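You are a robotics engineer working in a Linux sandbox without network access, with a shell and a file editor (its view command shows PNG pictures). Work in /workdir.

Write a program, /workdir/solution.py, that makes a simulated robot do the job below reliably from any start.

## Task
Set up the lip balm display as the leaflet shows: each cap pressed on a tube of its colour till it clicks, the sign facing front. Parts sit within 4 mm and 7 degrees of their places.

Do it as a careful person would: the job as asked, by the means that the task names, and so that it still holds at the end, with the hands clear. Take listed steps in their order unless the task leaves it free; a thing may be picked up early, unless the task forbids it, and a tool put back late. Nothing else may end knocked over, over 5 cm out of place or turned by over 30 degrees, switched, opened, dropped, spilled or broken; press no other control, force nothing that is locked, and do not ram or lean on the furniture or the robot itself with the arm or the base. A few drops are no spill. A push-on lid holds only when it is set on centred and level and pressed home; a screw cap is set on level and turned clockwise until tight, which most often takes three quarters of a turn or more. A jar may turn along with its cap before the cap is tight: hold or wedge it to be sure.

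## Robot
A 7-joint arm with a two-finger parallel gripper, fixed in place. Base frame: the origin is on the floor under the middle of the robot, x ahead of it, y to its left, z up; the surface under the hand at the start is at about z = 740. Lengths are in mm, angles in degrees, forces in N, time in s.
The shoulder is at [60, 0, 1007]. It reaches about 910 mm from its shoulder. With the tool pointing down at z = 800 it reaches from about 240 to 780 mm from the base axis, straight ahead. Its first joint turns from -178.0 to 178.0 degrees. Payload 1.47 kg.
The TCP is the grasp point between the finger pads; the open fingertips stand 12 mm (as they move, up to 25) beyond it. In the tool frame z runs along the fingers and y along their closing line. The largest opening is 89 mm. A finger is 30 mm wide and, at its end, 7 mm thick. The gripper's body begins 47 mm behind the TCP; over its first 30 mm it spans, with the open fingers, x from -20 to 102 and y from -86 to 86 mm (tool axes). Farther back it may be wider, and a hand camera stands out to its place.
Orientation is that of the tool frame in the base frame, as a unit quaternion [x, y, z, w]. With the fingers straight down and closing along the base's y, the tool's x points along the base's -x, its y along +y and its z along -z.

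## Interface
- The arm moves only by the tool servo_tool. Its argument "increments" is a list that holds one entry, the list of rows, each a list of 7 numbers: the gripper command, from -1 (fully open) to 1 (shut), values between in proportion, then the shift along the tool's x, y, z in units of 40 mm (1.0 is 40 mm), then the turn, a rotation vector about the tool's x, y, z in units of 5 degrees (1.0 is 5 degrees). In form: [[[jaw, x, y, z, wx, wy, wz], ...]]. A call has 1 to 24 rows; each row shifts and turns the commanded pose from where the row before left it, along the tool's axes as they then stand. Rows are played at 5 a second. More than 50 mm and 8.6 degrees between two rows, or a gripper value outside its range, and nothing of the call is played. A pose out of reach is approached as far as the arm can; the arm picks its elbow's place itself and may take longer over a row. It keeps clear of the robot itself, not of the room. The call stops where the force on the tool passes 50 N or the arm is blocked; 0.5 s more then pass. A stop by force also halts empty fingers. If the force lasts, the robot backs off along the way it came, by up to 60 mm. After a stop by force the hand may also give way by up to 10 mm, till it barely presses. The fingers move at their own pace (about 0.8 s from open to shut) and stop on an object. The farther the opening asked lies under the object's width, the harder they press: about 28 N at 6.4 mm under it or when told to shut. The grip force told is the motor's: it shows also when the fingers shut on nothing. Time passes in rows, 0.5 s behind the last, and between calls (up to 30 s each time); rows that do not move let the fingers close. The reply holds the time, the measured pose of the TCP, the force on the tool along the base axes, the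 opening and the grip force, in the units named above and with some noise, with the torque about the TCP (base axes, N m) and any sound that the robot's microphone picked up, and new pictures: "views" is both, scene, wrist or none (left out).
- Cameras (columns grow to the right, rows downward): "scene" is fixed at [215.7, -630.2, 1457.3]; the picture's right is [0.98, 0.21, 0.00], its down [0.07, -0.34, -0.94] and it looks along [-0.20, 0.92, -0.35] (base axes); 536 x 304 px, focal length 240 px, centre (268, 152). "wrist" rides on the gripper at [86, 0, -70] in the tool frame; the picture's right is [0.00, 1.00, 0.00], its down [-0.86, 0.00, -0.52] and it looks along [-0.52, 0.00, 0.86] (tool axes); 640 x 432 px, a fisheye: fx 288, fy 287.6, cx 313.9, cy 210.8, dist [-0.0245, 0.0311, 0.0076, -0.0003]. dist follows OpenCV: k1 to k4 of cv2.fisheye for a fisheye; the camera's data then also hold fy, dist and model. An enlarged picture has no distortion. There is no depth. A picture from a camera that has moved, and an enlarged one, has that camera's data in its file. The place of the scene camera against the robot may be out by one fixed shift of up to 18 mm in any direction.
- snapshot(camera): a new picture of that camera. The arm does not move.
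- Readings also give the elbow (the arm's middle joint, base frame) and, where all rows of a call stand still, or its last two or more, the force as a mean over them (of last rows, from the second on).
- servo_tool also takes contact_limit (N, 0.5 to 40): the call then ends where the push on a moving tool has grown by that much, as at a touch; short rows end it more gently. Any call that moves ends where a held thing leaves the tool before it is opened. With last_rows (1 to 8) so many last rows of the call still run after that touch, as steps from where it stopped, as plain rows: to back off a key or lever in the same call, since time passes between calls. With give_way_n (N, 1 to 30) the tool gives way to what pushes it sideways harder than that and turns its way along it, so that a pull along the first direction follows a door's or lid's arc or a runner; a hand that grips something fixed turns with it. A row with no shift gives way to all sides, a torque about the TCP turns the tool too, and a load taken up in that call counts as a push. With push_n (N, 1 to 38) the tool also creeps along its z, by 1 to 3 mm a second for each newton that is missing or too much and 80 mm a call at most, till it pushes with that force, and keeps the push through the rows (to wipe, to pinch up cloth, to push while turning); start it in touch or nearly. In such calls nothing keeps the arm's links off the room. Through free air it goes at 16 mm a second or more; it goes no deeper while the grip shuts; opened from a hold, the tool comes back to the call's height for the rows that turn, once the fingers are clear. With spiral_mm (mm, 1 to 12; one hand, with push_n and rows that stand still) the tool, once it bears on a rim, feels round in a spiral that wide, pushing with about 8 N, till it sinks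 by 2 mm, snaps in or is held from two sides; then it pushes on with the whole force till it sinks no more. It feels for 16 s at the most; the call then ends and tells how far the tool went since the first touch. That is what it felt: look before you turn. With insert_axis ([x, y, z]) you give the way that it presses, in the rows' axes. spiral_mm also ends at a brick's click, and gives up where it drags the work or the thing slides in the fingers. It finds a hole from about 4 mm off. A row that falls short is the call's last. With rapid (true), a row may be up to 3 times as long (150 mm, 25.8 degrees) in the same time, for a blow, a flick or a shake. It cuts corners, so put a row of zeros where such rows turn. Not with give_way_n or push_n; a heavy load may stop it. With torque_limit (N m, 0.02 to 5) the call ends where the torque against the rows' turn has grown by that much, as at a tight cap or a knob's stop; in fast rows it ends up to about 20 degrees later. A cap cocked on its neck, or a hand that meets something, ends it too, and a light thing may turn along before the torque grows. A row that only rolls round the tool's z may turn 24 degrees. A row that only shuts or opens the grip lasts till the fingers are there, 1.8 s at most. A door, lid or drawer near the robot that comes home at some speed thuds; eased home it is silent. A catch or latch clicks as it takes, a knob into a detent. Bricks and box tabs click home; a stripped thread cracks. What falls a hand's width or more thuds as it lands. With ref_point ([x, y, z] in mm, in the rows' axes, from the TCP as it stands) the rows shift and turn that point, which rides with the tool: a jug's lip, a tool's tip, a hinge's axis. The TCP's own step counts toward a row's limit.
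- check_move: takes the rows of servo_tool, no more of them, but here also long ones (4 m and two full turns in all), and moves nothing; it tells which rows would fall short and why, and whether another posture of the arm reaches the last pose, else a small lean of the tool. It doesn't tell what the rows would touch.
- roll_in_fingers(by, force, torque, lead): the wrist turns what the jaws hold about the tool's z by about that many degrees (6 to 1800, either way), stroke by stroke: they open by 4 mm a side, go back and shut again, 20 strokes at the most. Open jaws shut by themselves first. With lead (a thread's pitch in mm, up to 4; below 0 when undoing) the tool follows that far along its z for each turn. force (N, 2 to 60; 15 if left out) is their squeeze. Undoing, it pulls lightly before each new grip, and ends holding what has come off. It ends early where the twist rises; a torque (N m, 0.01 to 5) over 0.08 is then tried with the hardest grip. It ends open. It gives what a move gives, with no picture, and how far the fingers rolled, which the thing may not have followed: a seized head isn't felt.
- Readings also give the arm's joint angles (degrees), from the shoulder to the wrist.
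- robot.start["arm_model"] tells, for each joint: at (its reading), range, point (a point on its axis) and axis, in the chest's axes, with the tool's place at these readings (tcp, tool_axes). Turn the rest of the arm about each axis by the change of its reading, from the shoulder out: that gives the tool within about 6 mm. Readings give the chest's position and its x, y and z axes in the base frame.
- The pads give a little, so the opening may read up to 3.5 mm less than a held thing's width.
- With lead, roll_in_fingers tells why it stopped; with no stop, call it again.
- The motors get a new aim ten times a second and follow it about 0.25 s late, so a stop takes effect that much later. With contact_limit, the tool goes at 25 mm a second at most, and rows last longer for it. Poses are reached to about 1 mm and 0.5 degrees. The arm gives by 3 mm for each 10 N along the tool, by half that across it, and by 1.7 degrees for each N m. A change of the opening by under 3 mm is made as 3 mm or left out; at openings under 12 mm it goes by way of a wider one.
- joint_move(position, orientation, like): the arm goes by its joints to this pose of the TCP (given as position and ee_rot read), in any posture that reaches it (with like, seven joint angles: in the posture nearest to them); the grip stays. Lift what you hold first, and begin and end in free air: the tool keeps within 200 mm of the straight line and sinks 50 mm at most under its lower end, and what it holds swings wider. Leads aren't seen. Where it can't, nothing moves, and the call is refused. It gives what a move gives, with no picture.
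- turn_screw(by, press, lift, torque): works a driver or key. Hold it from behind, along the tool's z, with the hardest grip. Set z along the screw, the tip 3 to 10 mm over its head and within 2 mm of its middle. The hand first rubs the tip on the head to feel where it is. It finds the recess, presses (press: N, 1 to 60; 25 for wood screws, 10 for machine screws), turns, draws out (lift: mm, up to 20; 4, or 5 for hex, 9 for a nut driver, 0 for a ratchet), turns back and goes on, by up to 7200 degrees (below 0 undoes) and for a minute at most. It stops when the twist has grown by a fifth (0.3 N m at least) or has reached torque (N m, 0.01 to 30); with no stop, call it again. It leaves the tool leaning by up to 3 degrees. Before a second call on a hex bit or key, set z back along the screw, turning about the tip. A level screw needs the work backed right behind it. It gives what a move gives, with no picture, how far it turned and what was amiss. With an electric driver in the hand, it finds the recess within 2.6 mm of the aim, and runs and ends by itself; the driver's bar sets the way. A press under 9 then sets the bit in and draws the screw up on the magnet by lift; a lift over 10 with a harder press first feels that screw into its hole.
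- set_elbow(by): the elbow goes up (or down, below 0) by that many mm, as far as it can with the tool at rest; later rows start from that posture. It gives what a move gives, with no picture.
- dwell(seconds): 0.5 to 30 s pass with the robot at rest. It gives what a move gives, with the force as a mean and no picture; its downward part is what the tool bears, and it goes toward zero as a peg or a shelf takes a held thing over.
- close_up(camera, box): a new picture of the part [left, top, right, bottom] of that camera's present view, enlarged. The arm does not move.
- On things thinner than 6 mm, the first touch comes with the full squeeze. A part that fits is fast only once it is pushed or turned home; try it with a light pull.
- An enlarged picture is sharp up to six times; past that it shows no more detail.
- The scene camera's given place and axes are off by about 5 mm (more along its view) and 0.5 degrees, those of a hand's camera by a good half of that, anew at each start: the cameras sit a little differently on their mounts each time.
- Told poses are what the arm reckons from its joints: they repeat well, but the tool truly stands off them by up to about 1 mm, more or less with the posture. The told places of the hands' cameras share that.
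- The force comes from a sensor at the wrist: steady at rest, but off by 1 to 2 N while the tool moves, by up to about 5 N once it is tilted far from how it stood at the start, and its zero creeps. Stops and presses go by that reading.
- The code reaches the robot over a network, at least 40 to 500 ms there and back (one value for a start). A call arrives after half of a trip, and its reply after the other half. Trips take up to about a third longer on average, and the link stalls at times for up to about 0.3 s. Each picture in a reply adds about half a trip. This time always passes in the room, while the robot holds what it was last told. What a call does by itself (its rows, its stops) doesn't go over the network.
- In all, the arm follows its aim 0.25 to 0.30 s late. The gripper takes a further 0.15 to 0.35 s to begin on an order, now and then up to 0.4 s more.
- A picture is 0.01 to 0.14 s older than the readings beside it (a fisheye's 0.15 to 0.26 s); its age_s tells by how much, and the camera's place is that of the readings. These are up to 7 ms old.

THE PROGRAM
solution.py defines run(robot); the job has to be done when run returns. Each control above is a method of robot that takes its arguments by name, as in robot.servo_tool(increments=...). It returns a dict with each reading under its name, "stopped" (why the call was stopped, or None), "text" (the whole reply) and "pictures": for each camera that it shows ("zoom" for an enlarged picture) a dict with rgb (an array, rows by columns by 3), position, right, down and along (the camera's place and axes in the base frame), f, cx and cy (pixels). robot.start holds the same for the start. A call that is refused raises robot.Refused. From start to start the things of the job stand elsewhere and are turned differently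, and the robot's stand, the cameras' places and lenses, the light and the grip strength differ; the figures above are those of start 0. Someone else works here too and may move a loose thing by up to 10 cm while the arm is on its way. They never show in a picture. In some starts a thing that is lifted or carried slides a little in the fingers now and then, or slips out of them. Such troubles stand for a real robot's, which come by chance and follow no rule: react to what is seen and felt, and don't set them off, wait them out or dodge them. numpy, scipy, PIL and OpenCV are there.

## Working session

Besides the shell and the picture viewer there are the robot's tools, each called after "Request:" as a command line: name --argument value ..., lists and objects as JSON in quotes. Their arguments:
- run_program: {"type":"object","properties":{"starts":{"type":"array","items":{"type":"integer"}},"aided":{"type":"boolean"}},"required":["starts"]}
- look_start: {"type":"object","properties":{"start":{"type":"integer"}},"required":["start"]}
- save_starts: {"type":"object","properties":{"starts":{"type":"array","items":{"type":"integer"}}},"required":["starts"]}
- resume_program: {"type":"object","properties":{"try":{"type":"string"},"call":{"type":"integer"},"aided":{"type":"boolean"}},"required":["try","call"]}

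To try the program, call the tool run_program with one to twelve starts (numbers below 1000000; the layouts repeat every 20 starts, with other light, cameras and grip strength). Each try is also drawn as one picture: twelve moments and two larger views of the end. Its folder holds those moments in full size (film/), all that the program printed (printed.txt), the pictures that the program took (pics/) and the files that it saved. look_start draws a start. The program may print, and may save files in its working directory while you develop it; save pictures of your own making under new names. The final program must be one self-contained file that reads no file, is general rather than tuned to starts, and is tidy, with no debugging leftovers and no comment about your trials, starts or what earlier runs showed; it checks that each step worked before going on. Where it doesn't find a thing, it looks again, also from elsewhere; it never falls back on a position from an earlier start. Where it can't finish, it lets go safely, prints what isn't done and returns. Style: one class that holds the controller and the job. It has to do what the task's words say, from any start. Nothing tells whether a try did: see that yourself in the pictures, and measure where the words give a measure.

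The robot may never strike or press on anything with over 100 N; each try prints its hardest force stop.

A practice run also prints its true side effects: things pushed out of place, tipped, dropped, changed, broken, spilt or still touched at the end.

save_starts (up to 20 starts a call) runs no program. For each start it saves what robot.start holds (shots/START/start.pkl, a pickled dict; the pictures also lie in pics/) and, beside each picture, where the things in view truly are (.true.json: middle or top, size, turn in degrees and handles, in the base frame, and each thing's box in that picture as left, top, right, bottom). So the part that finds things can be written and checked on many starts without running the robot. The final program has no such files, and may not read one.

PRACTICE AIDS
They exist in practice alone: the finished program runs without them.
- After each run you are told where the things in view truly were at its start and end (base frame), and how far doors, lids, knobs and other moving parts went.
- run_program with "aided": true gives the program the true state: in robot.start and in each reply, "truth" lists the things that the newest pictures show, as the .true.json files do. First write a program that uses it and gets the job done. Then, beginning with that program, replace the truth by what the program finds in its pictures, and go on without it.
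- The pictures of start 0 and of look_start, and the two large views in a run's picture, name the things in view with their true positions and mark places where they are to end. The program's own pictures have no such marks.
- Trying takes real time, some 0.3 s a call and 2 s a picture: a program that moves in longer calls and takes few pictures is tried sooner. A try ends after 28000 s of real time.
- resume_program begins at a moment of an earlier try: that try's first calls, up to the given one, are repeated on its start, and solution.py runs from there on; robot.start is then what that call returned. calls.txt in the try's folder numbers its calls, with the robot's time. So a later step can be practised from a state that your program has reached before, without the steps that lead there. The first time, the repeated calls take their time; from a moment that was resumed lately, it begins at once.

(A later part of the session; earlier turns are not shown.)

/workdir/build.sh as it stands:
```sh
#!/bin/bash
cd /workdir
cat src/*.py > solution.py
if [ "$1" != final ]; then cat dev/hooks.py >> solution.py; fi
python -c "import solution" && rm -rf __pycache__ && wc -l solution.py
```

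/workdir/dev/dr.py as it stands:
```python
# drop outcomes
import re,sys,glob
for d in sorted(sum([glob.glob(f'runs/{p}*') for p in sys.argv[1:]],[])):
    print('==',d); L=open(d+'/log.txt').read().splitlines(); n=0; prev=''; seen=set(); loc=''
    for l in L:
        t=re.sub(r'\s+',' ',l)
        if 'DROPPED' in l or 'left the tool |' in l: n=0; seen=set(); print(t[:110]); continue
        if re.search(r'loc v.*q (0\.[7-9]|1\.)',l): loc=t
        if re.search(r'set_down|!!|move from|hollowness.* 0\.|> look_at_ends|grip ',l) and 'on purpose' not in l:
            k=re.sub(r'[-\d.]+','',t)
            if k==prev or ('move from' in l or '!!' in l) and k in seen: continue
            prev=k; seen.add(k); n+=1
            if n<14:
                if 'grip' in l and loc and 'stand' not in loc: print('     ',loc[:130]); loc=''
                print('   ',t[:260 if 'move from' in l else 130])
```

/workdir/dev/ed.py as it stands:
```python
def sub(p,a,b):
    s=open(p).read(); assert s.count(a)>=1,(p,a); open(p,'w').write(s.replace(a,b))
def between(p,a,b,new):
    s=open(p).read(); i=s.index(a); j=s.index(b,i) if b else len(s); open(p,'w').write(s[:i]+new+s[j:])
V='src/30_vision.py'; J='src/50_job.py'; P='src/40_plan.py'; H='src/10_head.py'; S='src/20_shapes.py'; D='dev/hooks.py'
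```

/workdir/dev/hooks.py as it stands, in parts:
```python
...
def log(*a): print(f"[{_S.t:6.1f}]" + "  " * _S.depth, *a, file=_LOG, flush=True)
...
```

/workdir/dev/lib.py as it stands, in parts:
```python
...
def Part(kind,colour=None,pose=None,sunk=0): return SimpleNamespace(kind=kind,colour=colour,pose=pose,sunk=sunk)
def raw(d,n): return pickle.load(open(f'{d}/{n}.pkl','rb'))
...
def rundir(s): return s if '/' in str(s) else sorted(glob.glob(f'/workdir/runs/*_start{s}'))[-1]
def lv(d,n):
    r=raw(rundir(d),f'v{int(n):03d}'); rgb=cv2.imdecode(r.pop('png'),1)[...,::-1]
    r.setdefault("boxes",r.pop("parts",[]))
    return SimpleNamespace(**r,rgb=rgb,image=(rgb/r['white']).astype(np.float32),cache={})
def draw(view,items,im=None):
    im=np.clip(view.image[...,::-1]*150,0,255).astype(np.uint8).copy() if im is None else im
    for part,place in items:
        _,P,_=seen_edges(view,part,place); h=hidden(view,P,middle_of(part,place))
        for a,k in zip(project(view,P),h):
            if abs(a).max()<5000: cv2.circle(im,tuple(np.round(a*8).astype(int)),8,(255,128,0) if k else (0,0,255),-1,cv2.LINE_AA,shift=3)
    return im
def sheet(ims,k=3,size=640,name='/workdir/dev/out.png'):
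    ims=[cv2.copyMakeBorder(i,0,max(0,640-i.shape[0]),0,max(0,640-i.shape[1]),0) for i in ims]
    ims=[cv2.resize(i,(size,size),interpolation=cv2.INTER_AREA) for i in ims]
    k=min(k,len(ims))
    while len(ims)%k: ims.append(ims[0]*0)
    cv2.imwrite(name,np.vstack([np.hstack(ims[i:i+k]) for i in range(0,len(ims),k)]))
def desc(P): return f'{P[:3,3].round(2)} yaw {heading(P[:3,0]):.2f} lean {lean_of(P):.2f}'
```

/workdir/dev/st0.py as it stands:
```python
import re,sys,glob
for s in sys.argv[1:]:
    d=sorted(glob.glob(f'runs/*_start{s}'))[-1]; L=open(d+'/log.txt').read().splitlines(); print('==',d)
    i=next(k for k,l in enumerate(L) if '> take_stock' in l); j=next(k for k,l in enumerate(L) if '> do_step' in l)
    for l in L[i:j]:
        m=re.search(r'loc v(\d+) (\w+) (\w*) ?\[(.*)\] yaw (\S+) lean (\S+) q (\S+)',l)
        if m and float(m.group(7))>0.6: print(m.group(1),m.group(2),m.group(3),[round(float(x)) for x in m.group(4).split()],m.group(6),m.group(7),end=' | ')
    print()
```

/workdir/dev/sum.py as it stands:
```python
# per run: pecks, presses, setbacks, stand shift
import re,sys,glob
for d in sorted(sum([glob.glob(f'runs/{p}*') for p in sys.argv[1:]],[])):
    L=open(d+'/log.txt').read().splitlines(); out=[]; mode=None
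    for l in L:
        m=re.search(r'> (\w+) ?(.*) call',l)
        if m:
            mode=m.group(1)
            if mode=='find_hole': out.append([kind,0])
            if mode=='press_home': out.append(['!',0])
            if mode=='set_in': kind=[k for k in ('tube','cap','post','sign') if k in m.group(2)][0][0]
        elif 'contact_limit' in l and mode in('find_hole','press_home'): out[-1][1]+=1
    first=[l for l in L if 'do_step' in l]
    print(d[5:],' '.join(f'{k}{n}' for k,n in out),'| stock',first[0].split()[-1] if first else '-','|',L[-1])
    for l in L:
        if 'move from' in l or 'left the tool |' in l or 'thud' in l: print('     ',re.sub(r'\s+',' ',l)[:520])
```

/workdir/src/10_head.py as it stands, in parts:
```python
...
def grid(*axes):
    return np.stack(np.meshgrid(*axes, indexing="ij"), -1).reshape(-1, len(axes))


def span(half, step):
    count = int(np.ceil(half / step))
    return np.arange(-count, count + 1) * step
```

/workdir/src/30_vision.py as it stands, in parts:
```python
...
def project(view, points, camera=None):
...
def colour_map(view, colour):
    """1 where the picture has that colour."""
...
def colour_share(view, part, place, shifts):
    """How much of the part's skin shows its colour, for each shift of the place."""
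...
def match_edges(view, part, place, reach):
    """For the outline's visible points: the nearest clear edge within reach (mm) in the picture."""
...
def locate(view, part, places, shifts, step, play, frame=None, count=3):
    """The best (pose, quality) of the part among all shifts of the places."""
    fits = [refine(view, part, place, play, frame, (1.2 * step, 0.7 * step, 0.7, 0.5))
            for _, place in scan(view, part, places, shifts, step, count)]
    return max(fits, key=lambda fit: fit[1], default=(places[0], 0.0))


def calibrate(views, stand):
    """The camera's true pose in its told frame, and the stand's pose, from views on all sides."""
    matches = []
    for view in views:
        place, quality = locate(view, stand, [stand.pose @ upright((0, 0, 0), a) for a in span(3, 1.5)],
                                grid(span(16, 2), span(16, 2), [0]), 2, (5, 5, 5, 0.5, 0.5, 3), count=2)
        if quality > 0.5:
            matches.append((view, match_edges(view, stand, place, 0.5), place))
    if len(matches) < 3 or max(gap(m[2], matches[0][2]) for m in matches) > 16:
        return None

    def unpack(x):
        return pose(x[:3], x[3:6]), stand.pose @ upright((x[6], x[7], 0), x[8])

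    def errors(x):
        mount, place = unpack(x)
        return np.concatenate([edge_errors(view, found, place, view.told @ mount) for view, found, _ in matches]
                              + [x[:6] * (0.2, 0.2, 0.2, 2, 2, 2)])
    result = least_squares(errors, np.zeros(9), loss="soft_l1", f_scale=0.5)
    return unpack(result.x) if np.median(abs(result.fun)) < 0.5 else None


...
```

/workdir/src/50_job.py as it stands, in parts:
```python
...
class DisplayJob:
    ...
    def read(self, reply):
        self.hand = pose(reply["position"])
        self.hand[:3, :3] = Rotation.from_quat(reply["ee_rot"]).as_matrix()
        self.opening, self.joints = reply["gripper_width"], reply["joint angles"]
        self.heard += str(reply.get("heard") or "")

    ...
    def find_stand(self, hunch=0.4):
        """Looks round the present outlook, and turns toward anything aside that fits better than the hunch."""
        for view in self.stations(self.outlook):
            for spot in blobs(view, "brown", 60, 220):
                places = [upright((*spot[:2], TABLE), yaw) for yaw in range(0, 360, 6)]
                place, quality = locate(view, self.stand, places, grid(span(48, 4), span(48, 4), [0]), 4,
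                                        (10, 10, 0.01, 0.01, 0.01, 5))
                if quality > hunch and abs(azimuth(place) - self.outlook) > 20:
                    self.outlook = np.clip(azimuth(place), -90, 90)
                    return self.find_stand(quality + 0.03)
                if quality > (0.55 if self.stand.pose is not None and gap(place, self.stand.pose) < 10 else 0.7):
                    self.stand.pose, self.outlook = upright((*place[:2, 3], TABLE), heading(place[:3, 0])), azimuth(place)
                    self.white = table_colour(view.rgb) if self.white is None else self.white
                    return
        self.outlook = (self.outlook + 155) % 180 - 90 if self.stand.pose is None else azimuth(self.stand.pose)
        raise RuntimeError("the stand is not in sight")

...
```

Request:
run_program --starts '[78]' --aided true

```text
start 78: the program ran to its end; ended at 485 s after 232 calls; force stops 0; side effects: none; picture: runs/037_start78/film.png
truly, at the start (base frame, mm): display stand middle [477.0, 216.0, 766.0], turned 75.0 degrees; mint lip balm middle [452.0, 450.0, 776.0], turned -111.0 degrees; rose lip balm middle [384.0, 454.0, 776.0], turned -86.0 degrees; honey lip balm middle [462.0, 517.0, 776.0], turned -61.0 degrees; mint lip balm middle [413.0, 419.0, 776.0], turned -36.0 degrees; rose lip balm middle [491.0, 482.0, 776.0], turned -11.0 degrees; honey lip balm middle [423.0, 486.0, 776.0], turned 14.0 degrees; sign post middle [714.0, 221.0, 806.0], turned -44.0 degrees; sign post middle [757.0, 179.0, 806.0], turned -134.0 degrees; display sign middle [761.0, 226.0, 781.0], turned -44.0 degrees; balm cap middle [589.0, 79.0, 757.0], turned 127.0 degrees; balm cap middle [696.0, 103.0, 757.0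], turned 127.0 degrees; balm cap middle [656.0, 73.0, 757.0], turned 127.0 degrees; balm cap middle [669.0, 139.0, 757.0], turned 127.0 degrees; balm cap middle [629.0, 109.0, 757.0], turned 127.0 degrees; balm cap middle [626.0, 30.0, 757.0], turned -121.0 degrees
truly, at the end (base frame, mm): display stand middle [477.0, 216.0, 766.0], turned 75.0 degrees; mint lip balm middle [452.0, 450.0, 776.0], turned -111.0 degrees; rose lip balm middle [384.0, 454.0, 776.0], turned -86.0 degrees; honey lip balm middle [462.0, 517.0, 776.0], turned -61.0 degrees; mint lip balm middle [413.0, 419.0, 776.0], turned -36.0 degrees; rose lip balm middle [491.0, 482.0, 776.0], turned -11.0 degrees; honey lip balm middle [423.0, 486.0, 776.0], turned 14.0 degrees; sign post middle [714.0, 221.0, 806.0], turned -44.0 degrees; sign post middle [757.0, 179.0, 806.0], turned -134.0 degrees; display sign middle [761.0, 226.0, 781.0], turned -44.0 degrees; balm cap middle [589.0, 79.0, 757.0], turned 127.0 degrees; balm cap middle [696.0, 103.0, 757.0], turned 127.0 degrees; balm cap middle [656.0, 73.0, 757.0], turned 127.0 degrees; balm cap middle [669.0, 139.0, 757.0], turned 127.0 degrees; balm cap middle [629.0, 109.0, 757.0], turned 127.0 degrees; balm cap middle [626.0, 30.0, 757.0], turned -121.0 degrees
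looking round: the stand is not in sight
looking round: the stand is not in sight
looking round: the stand is not in sight
looking round: the stand is not in sight
looking round: the stand is not in sight
looking round: the stand is not in sight
looking round: the stand is not in sight
looking round: the stand is not in sight
Not done: mint tube of the back row, rose tube of the back row, honey tube of the back row, mint cap of the back row, rose cap of the back row, honey cap of the back row, mint tube of the front row, rose tube of the front row, honey tube of the front row, mint cap of the front row, rose cap of the front row, honey cap of the front row, left post, right post, sign
```

```bash
cd /workdir && cut -c1-200 runs/037_start78/log.txt | head -24; cat > /tmp/t.py <<'EOF'
exec(open('/workdir/dev/lib.py').read())
F=raw(rundir(78),'fits'); ims=[]
for n in (3,4):
    v=lv(78,n); P,q=max([(P,q) for t,m,k,c,su,P,q in F if m==n],key=lambda x:x[1]); part=Part('stand',None,P)
    m=match_edges(v,part,P,0.5); print(n,q,m.share,m.scale,colour_share(v,part,P,np.zeros((1,3))),v.white)
    c=project(v,P[:3,3]).astype(int); im=np.clip(v.image[...,::-1]*230,0,255).astype(np.uint8)
    crop=lambda im: cv2.resize(cv2.getRectSubPix(im,(200,200),tuple(map(float,c))),(640,640),interpolation=cv2.INTER_CUBIC)
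    ims+=[crop(im),crop(draw(v,[(part,P)],im.copy())),crop((colour_map(v,'brown')[...,None]*np.ones(3)*255).astype(np.uint8))]
sheet(ims,3,520)
EOF
python /tmp/t.py
```

```text
[   0.0] > unwind call 1
[   5.3] > find_stand call 3
[   7.0]   > find_stand  call 5
[  10.4]     loc v3 stand  [304.3 769.9 740. ] yaw 132.9 lean 0.0 q 0.30 
[  10.4]     loc v3 stand  [474.8 219.1 740. ] yaw 74.6 lean 0.0 q 0.53 err [-2.2  3.1 -0. ] tilt 0 yaw 75.0
[  10.4]     loc v3 stand  [290.8 561.4 740. ] yaw 0.0 lean 0.0 q 0.00 
[  14.6]     loc v4 stand  [742.5 407.6 740. ] yaw 131.8 lean 0.0 q 0.31 err [265.5 191.6   0. ] tilt 0 yaw 75.0
[  14.6]     loc v4 stand  [479.3 214.2 740. ] yaw 75.3 lean 0.0 q 0.59 err [ 2.3 -1.8 -0. ] tilt 0 yaw 75.0
[  14.6]     loc v4 stand  [347.3 762.3 740. ] yaw 0.0 lean 0.0 q 0.00 
[  14.6]     loc v4 stand  [256.  542.1 740. ] yaw 136.3 lean 0.0 q 0.19 
[  20.2]     loc v5 stand  [469.4 220.  740. ] yaw 74.4 lean 0.0 q 0.53 err [-7.6  4.  -0. ] tilt 0 yaw 75.0
[  20.2]     loc v5 stand  [-589.   294.2  740. ] yaw -37.5 lean 0.0 q 0.48 err [-1066.     78.2     0. ] tilt 0 yaw 75.0
[  25.5]     loc v6 stand  [476.4 211.6 740. ] yaw 77.2 lean 0.0 q 0.42 err [-0.6 -4.4 -0. ] tilt 0 yaw 75.0
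[  25.5]     loc v6 stand  [255.4 532.  740. ] yaw 137.9 lean 0.0 q 0.20 
[  29.3]     loc v7 stand  [472.7 212.4 740. ] yaw 77.1 lean 0.0 q 0.44 err [-4.3 -3.6 -0. ] tilt 0 yaw 75.0
[  29.3]     loc v7 stand  [241.1 538.9 740. ] yaw 138.2 lean 0.0 q 0.24 
[  33.9]     loc v8 stand  [288.3 574.4 740. ] yaw 0.0 lean 0.0 q 0.00 
[  33.9]     loc v8 stand  [474.6 222.6 740. ] yaw 75.4 lean 0.0 q 0.66 err [-2.4  6.6 -0. ] tilt 0 yaw 75.0
[  37.6]     loc v9 stand  [272.2 575.9 740. ] yaw 0.0 lean 0.0 q 0.00 
[  37.6]     loc v9 stand  [748.  419.1 740. ] yaw 119.4 lean 0.0 q 0.28 
[  37.6]     loc v9 stand  [468.5 224.1 740. ] yaw 74.7 lean 0.0 q 0.63 err [-8.5  8.1 -0. ] tilt 0 yaw 75.0
[  43.8]     loc v10 stand  [744.9 407.2 740. ] yaw 138.5 lean 0.0 q 0.40 err [267.9 191.2   0. ] tilt 0 yaw 75.0
[  43.8]     loc v10 stand  [474.2 205.2 740. ] yaw 76.7 lean 0.0 q 0.47 err [ -2.8 -10.8  -0. ] tilt 0 yaw 75.0
[  43.8]     loc v10 stand  [244.9 499.5 740. ] yaw -171.7 lean 0.0 q 0.29 
3 0.5301204819277109 0.5341365461847389 0.6953409091592357 [0.9] [169. 160. 146.]
4 0.5862068965517241 0.5812807881773399 0.6780468860327721 [0.99] [167. 158. 145.]
```

View /workdir/dev/out.png

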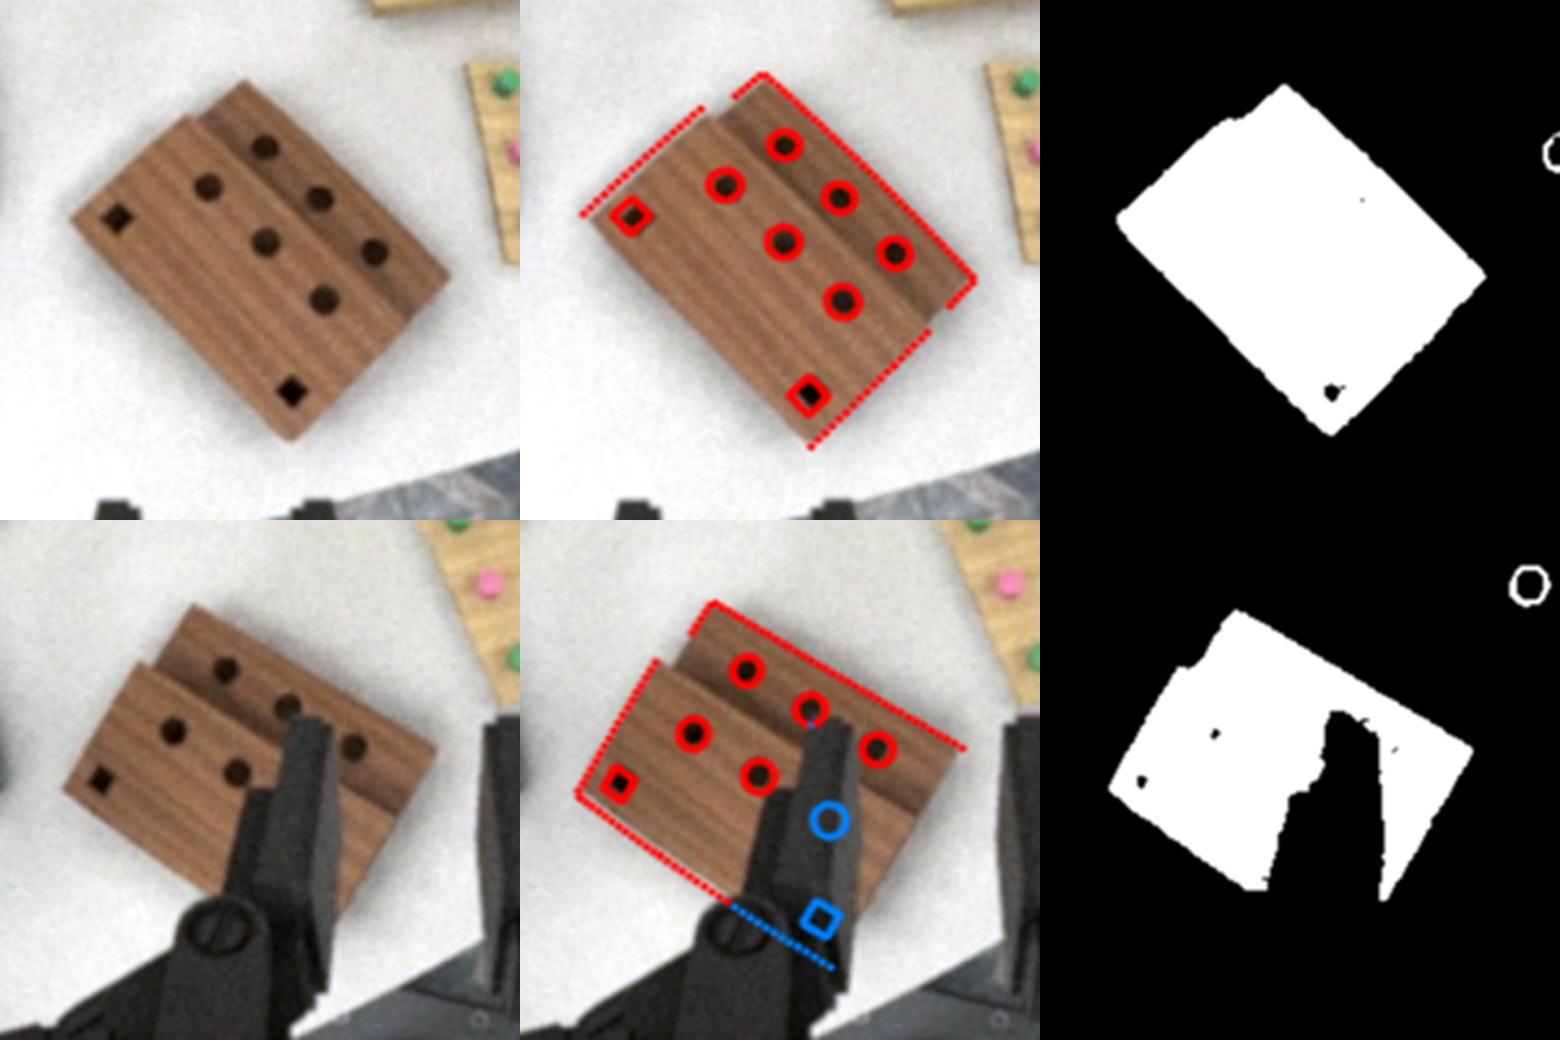

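```bash
cd /workdir && cat > /tmp/t.py <<'EOF'
exec(open('/workdir/dev/lib.py').read())
import re
M={}
for f in sorted(glob.glob('runs/0*/log.txt')):
    m=re.search(r'mount \[(.*?)\] \[(.*?)\]',open(f).read())
    if m: M[int(f.split('start')[1].split('/')[0])]=[float(x) for x in (m.group(1)+' '+m.group(2)).split()]
A=np.array(list(M.values())); print(len(A),'mean',A.mean(0),'std',A.std(0),'\nmin',A.min(0),'\nmax',A.max(0)); print(sorted((round(v[2],1),k) for k,v in M.items()))
F=raw(rundir(78),'fits')
for n in (3,4,5,6,8):
    v=lv(78,n); P,q=max([(P,q) for t,m,k,c,su,P,q in F if m==n],key=lambda x:x[1]); part=Part('stand',None,P)
    P2,q2=locate(v,part,[P],grid(span(8,4),span(8,4),[0]),4,(10,10,10,0.01,0.01,5)); print(n,round(q,2),desc(P2),round(q2,2))
EOF
python /tmp/t.py
```

```text
63 mean [ 0.   -0.3  -0.06 -0.06  0.08 -0.01] std [1.93 1.47 2.97 0.19 0.26 0.34] 
min [-4.02 -3.7  -8.29 -0.72 -0.58 -1.01] 
max [4.01 3.04 6.15 0.36 0.8  0.68]
[(-8.3, 63), (-6.0, 45), (-5.4, 67), (-5.0, 22), (-4.7, 66), (-4.2, 0), (-3.5, 77), (-3.4, 60), (-3.3, 83), (-3.0, 42), (-2.9, 33), (-2.9, 54), (-2.7, 21), (-2.3, 26), (-2.2, 25), (-2.1, 62), (-2.1, 74), (-1.9, 43), (-1.6, 47), (-1.6, 48), (-1.5, 71), (-1.5, 73), (-1.3, 32), (-1.1, 30), (-1.0, 61), (-0.9, 55), (-0.8, 72), (-0.8, 81), (-0.3, 34), (-0.2, 82), (-0.1, 52), (0.1, 64), (0.4, 84), (0.5, 38), (0.9, 23), (0.9, 58), (0.9, 69), (1.0, 53), (1.1, 57), (1.2, 35), (1.2, 65), (1.2, 80), (1.3, 36), (1.3, 44), (1.3, 79), (1.5, 27), (1.7, 50), (2.2, 75), (2.4, 29), (2.5, 28), (2.6, 37), (2.8, 76), (3.0, 70), (3.3, 85), (3.4, 24), (3.6, 49), (3.8, 40), (3.9, 31), (4.2, 51), (4.3, 39), (4.6, 41), (5.5, 68), (6.2, 56)]
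3 0.53 [478.75 218.5  727.51] yaw 75.31 lean 0.01 0.98
4 0.59 [481.5  217.99 728.48] yaw 75.29 lean 0.00 0.89
5 0.53 [476.34 216.52 727.57] yaw 75.35 lean 0.01 1.0
6 0.42 [478.5  218.18 726.52] yaw 75.37 lean 0.01 0.97
8 0.66 [480.23 221.44 729.7 ] yaw 75.24 lean 0.01 0.95
```

```bash
cd /workdir && cat > /tmp/e.py <<'EOF'
exec(open('dev/ed.py').read())
sub(J,'''                place, quality = locate(view, self.stand, places, grid(span(48, 4), span(48, 4), [0]), 4,
                                        (10, 10, 0.01, 0.01, 0.01, 5))''','''                place, quality = locate(view, self.stand, places, grid(span(48, 4), span(48, 4), [0]), 4,
                                        (10, 10, 10, 0.01, 0.01, 5))''')
sub(V,'grid(span(16, 2), span(16, 2), [0]), 2, (5, 5, 5, 0.5, 0.5, 3), count=2)','grid(span(22, 2), span(22, 2), span(12, 6)), 2, (5, 5, 5, 0.5, 0.5, 3), count=2)')
sub(V,'for m in matches) > 16:','for m in matches) > 32:')
EOF
python /tmp/e.py && ./build.sh
```

```text
1627 solution.py
```

Request:
run_program --starts '[78]' --aided true

```text
start 78: the program ran to its end; ended at 864 s after 494 calls; force stops 0; side effects: none; picture: runs/038_start78/film.png
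truly, at the start (base frame, mm): display stand middle [477.0, 216.0, 766.0], turned 75.0 degrees; mint lip balm middle [452.0, 450.0, 776.0], turned -111.0 degrees; rose lip balm middle [384.0, 454.0, 776.0], turned -86.0 degrees; honey lip balm middle [462.0, 517.0, 776.0], turned -61.0 degrees; mint lip balm middle [413.0, 419.0, 776.0], turned -36.0 degrees; rose lip balm middle [491.0, 482.0, 776.0], turned -11.0 degrees; honey lip balm middle [423.0, 486.0, 776.0], turned 14.0 degrees; sign post middle [714.0, 221.0, 806.0], turned -44.0 degrees; sign post middle [757.0, 179.0, 806.0], turned -134.0 degrees; display sign middle [761.0, 226.0, 781.0], turned -44.0 degrees; balm cap middle [589.0, 79.0, 757.0], turned 127.0 degrees; balm cap middle [696.0, 103.0, 757.0], turned 127.0 degrees; balm cap middle [656.0, 73.0, 757.0], turned 127.0 degrees; balm cap middle [669.0, 139.0, 757.0], turned 127.0 degrees; balm cap middle [629.0, 109.0, 757.0], turned 127.0 degrees; balm cap middle [626.0, 30.0, 757.0], turned -121.0 degrees
truly, at the end (base frame, mm): display stand middle [477.0, 216.0, 766.0], turned 75.0 degrees; mint lip balm middle [509.0, 161.0, 781.0], turned -170.0 degrees; rose lip balm middle [475.0, 217.0, 803.0], turned -84.0 degrees; honey lip balm middle [532.0, 248.0, 781.0], turned -131.0 degrees; mint lip balm middle [463.0, 174.0, 803.0], turned -156.0 degrees; rose lip balm middle [520.0, 205.0, 781.0], turned -133.0 degrees; honey lip balm middle [486.0, 261.0, 803.0], turned 1.0 degrees; sign post middle [411.0, 164.0, 824.0], turned 75.0 degrees; sign post middle [446.0, 295.0, 825.0], turned -105.0 degrees; display sign middle [429.0, 229.0, 875.0], turned 75.0 degrees; balm cap middle [463.0, 174.0, 830.0], turned 172.0 degrees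; balm cap middle [520.0, 205.0, 808.0], turned 116.0 degrees; balm cap middle [532.0, 248.0, 808.0], turned 107.0 degrees; balm cap middle [509.0, 161.0, 808.0], turned 144.0 degrees; balm cap middle [475.0, 217.0, 830.0], turned -180.0 degrees; balm cap middle [486.0, 261.0, 830.0], turned -171.0 degrees
rose tube of the front row: a move fell short (stopped in row 11: the held thing left the tool; the commanded pose is now the measured one)
The display is set up.
```

```bash
cd /workdir && cp -r src /tmp/src_v5 && python dev/sum.py 038 | cut -c1-200; grep mount runs/038*/log.txt; python dev/st0.py 78; python dev/dr.py 038
```

```text
038_start78 t1 t1 t1 c1 !1 c1 !1 c1 !1 t1 t5 t1 c1 !1 c1 !1 c1 !1 p4 p5 s2 !1 | stock 79 | [ 863.8] end cpu 184
      [ 390.6] call 230 {} p [504.8, 341.7, 859.3] F [0.3, 0.1, 0.0] w 0.0 q7 -2.8 | row 11: the held thing left the tool | 
      [ 390.6] move from [489.8 481.7 833. ] yaw 106.0 lean 179.9 to [519.2 205.8 869. ] yaw -14.1 lean 180.0 at [504.8 341.7 859.3] yaw 44.9 lean 179.8 stretch 494 bend 0.79 [25.4, 24.3, 13.7, 103.9,
[  33.9] mount [ -0.51   1.11 -11.05] [-0.09  0.21 -0.53] [476.2 216.6 740. ] yaw 75.8 lean 0.0
== runs/038_start78
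10 tube mint [411, 418, 745] 0.0 0.91 | 10 tube mint [449, 450, 745] 0.0 0.90 | 8 block blue [435, 467, 740] 0.0 0.86 | 10 tube rose [381, 452, 745] 0.0 0.87 | 10 tube rose [487, 481, 745] 0.0 0.88 | 10 tube honey [420, 484, 745] 0.0 0.91 | 10 tube honey [458, 516, 745] 0.0 0.94 | 9 cap mint [591, 80, 748] 0.0 0.81 | 9 cap mint [670, 142, 748] 0.0 0.83 | 12 cap mint [791, 216, 748] 0.0 0.61 | 8 board wood [645, 93, 740] 0.0 0.87 | 9 cap rose [631, 111, 748] 0.0 0.83 | 9 cap rose [699, 105, 748] 0.0 0.83 | 9 cap honey [660, 74, 748] 0.0 0.88 | 9 cap honey [629, 32, 748] 0.0 0.90 | 21 sign  [756, 227, 746] 7.0 0.74 | 22 sign  [756, 227, 746] 7.0 0.88 | 24 cap mint [590, 78, 748] 0.0 0.96 | 26 post  [712, 221, 744] 0.0 0.69 | 26 post  [756, 180, 744] 0.0 0.66 | 28 post  [216, 449, 744] 0.0 0.68 | 28 post  [210, 462, 744] 0.0 0.62 | 26 sign  [757, 223, 746] 5.6 0.62 | 26 sign  [769, 233, 746] 7.0 0.73 | 32 post  [761, 185, 744] 0.0 0.78 | 34 post  [760, -50, 744] 0.0 0.65 | 32 sign  [762, 231, 746] 3.4 0.91 | 41 post  [710, 223, 744] 0.0 0.72 | 42 post  [710, 223, 744] 0.0 0.66 | 46 sign  [754, 225, 746] 6.1 0.66 | 47 sign  [757, 228, 746] 3.1 0.84 | 48 sign  [755, 226, 746] 5.4 0.73 | 49 sign  [757, 228, 746] 2.7 0.81 | 59 post  [765, 181, 744] 0.0 0.77 | 59 post  [720, 222, 744] 0.0 0.78 | 57 rack wood [752, 216, 740] 0.0 0.73 | 59 sign  [767, 225, 746] 4.4 0.85 | 
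== runs/038_start78
    [ 304.4] hollowness v81 1 0.05
[ 390.6] call 230 {} p [504.8, 341.7, 859.3] F [0.3, 0.1, 0.0] w 0.0 q7 -2.8 | row 11: the held thing left the
      [ 378.8] loc v89 tube rose [489.9 481.7 745. ] yaw 0.9 lean 0.0 q 0.99 err [-1.1 -0.3 0.3] tilt 0 yaw -11.0
    [ 390.6] move from [489.8 481.7 833. ] yaw 106.0 lean 179.9 to [519.2 205.8 869. ] yaw -14.1 lean 180.0 at [504.8 341.7 859.3] yaw 44.9 lean 179.8 stretch 494 bend 0.79 [25.4, 24.3, 13.7, 103.9, -6.9, 52.4, -2.8] [206.2, 83.2, 1252.9] time_s: 390.6 position: [
    [ 390.6] !! a move fell short (stopped in row 11: the held thing left the tool; the commanded pose is now the measured one)
      [ 531.3] loc v148 sign [767.3 224.5 746. ] yaw -42.7 lean 4.4 q 0.80 err [ 8.3 0.4 -0.1] tilt 4 yaw -44.0
    [ 531.3] grip [496. 384. 800.] roll -4 pitch 0*1 open 25.0 cost 0.0 strain 0.0
```

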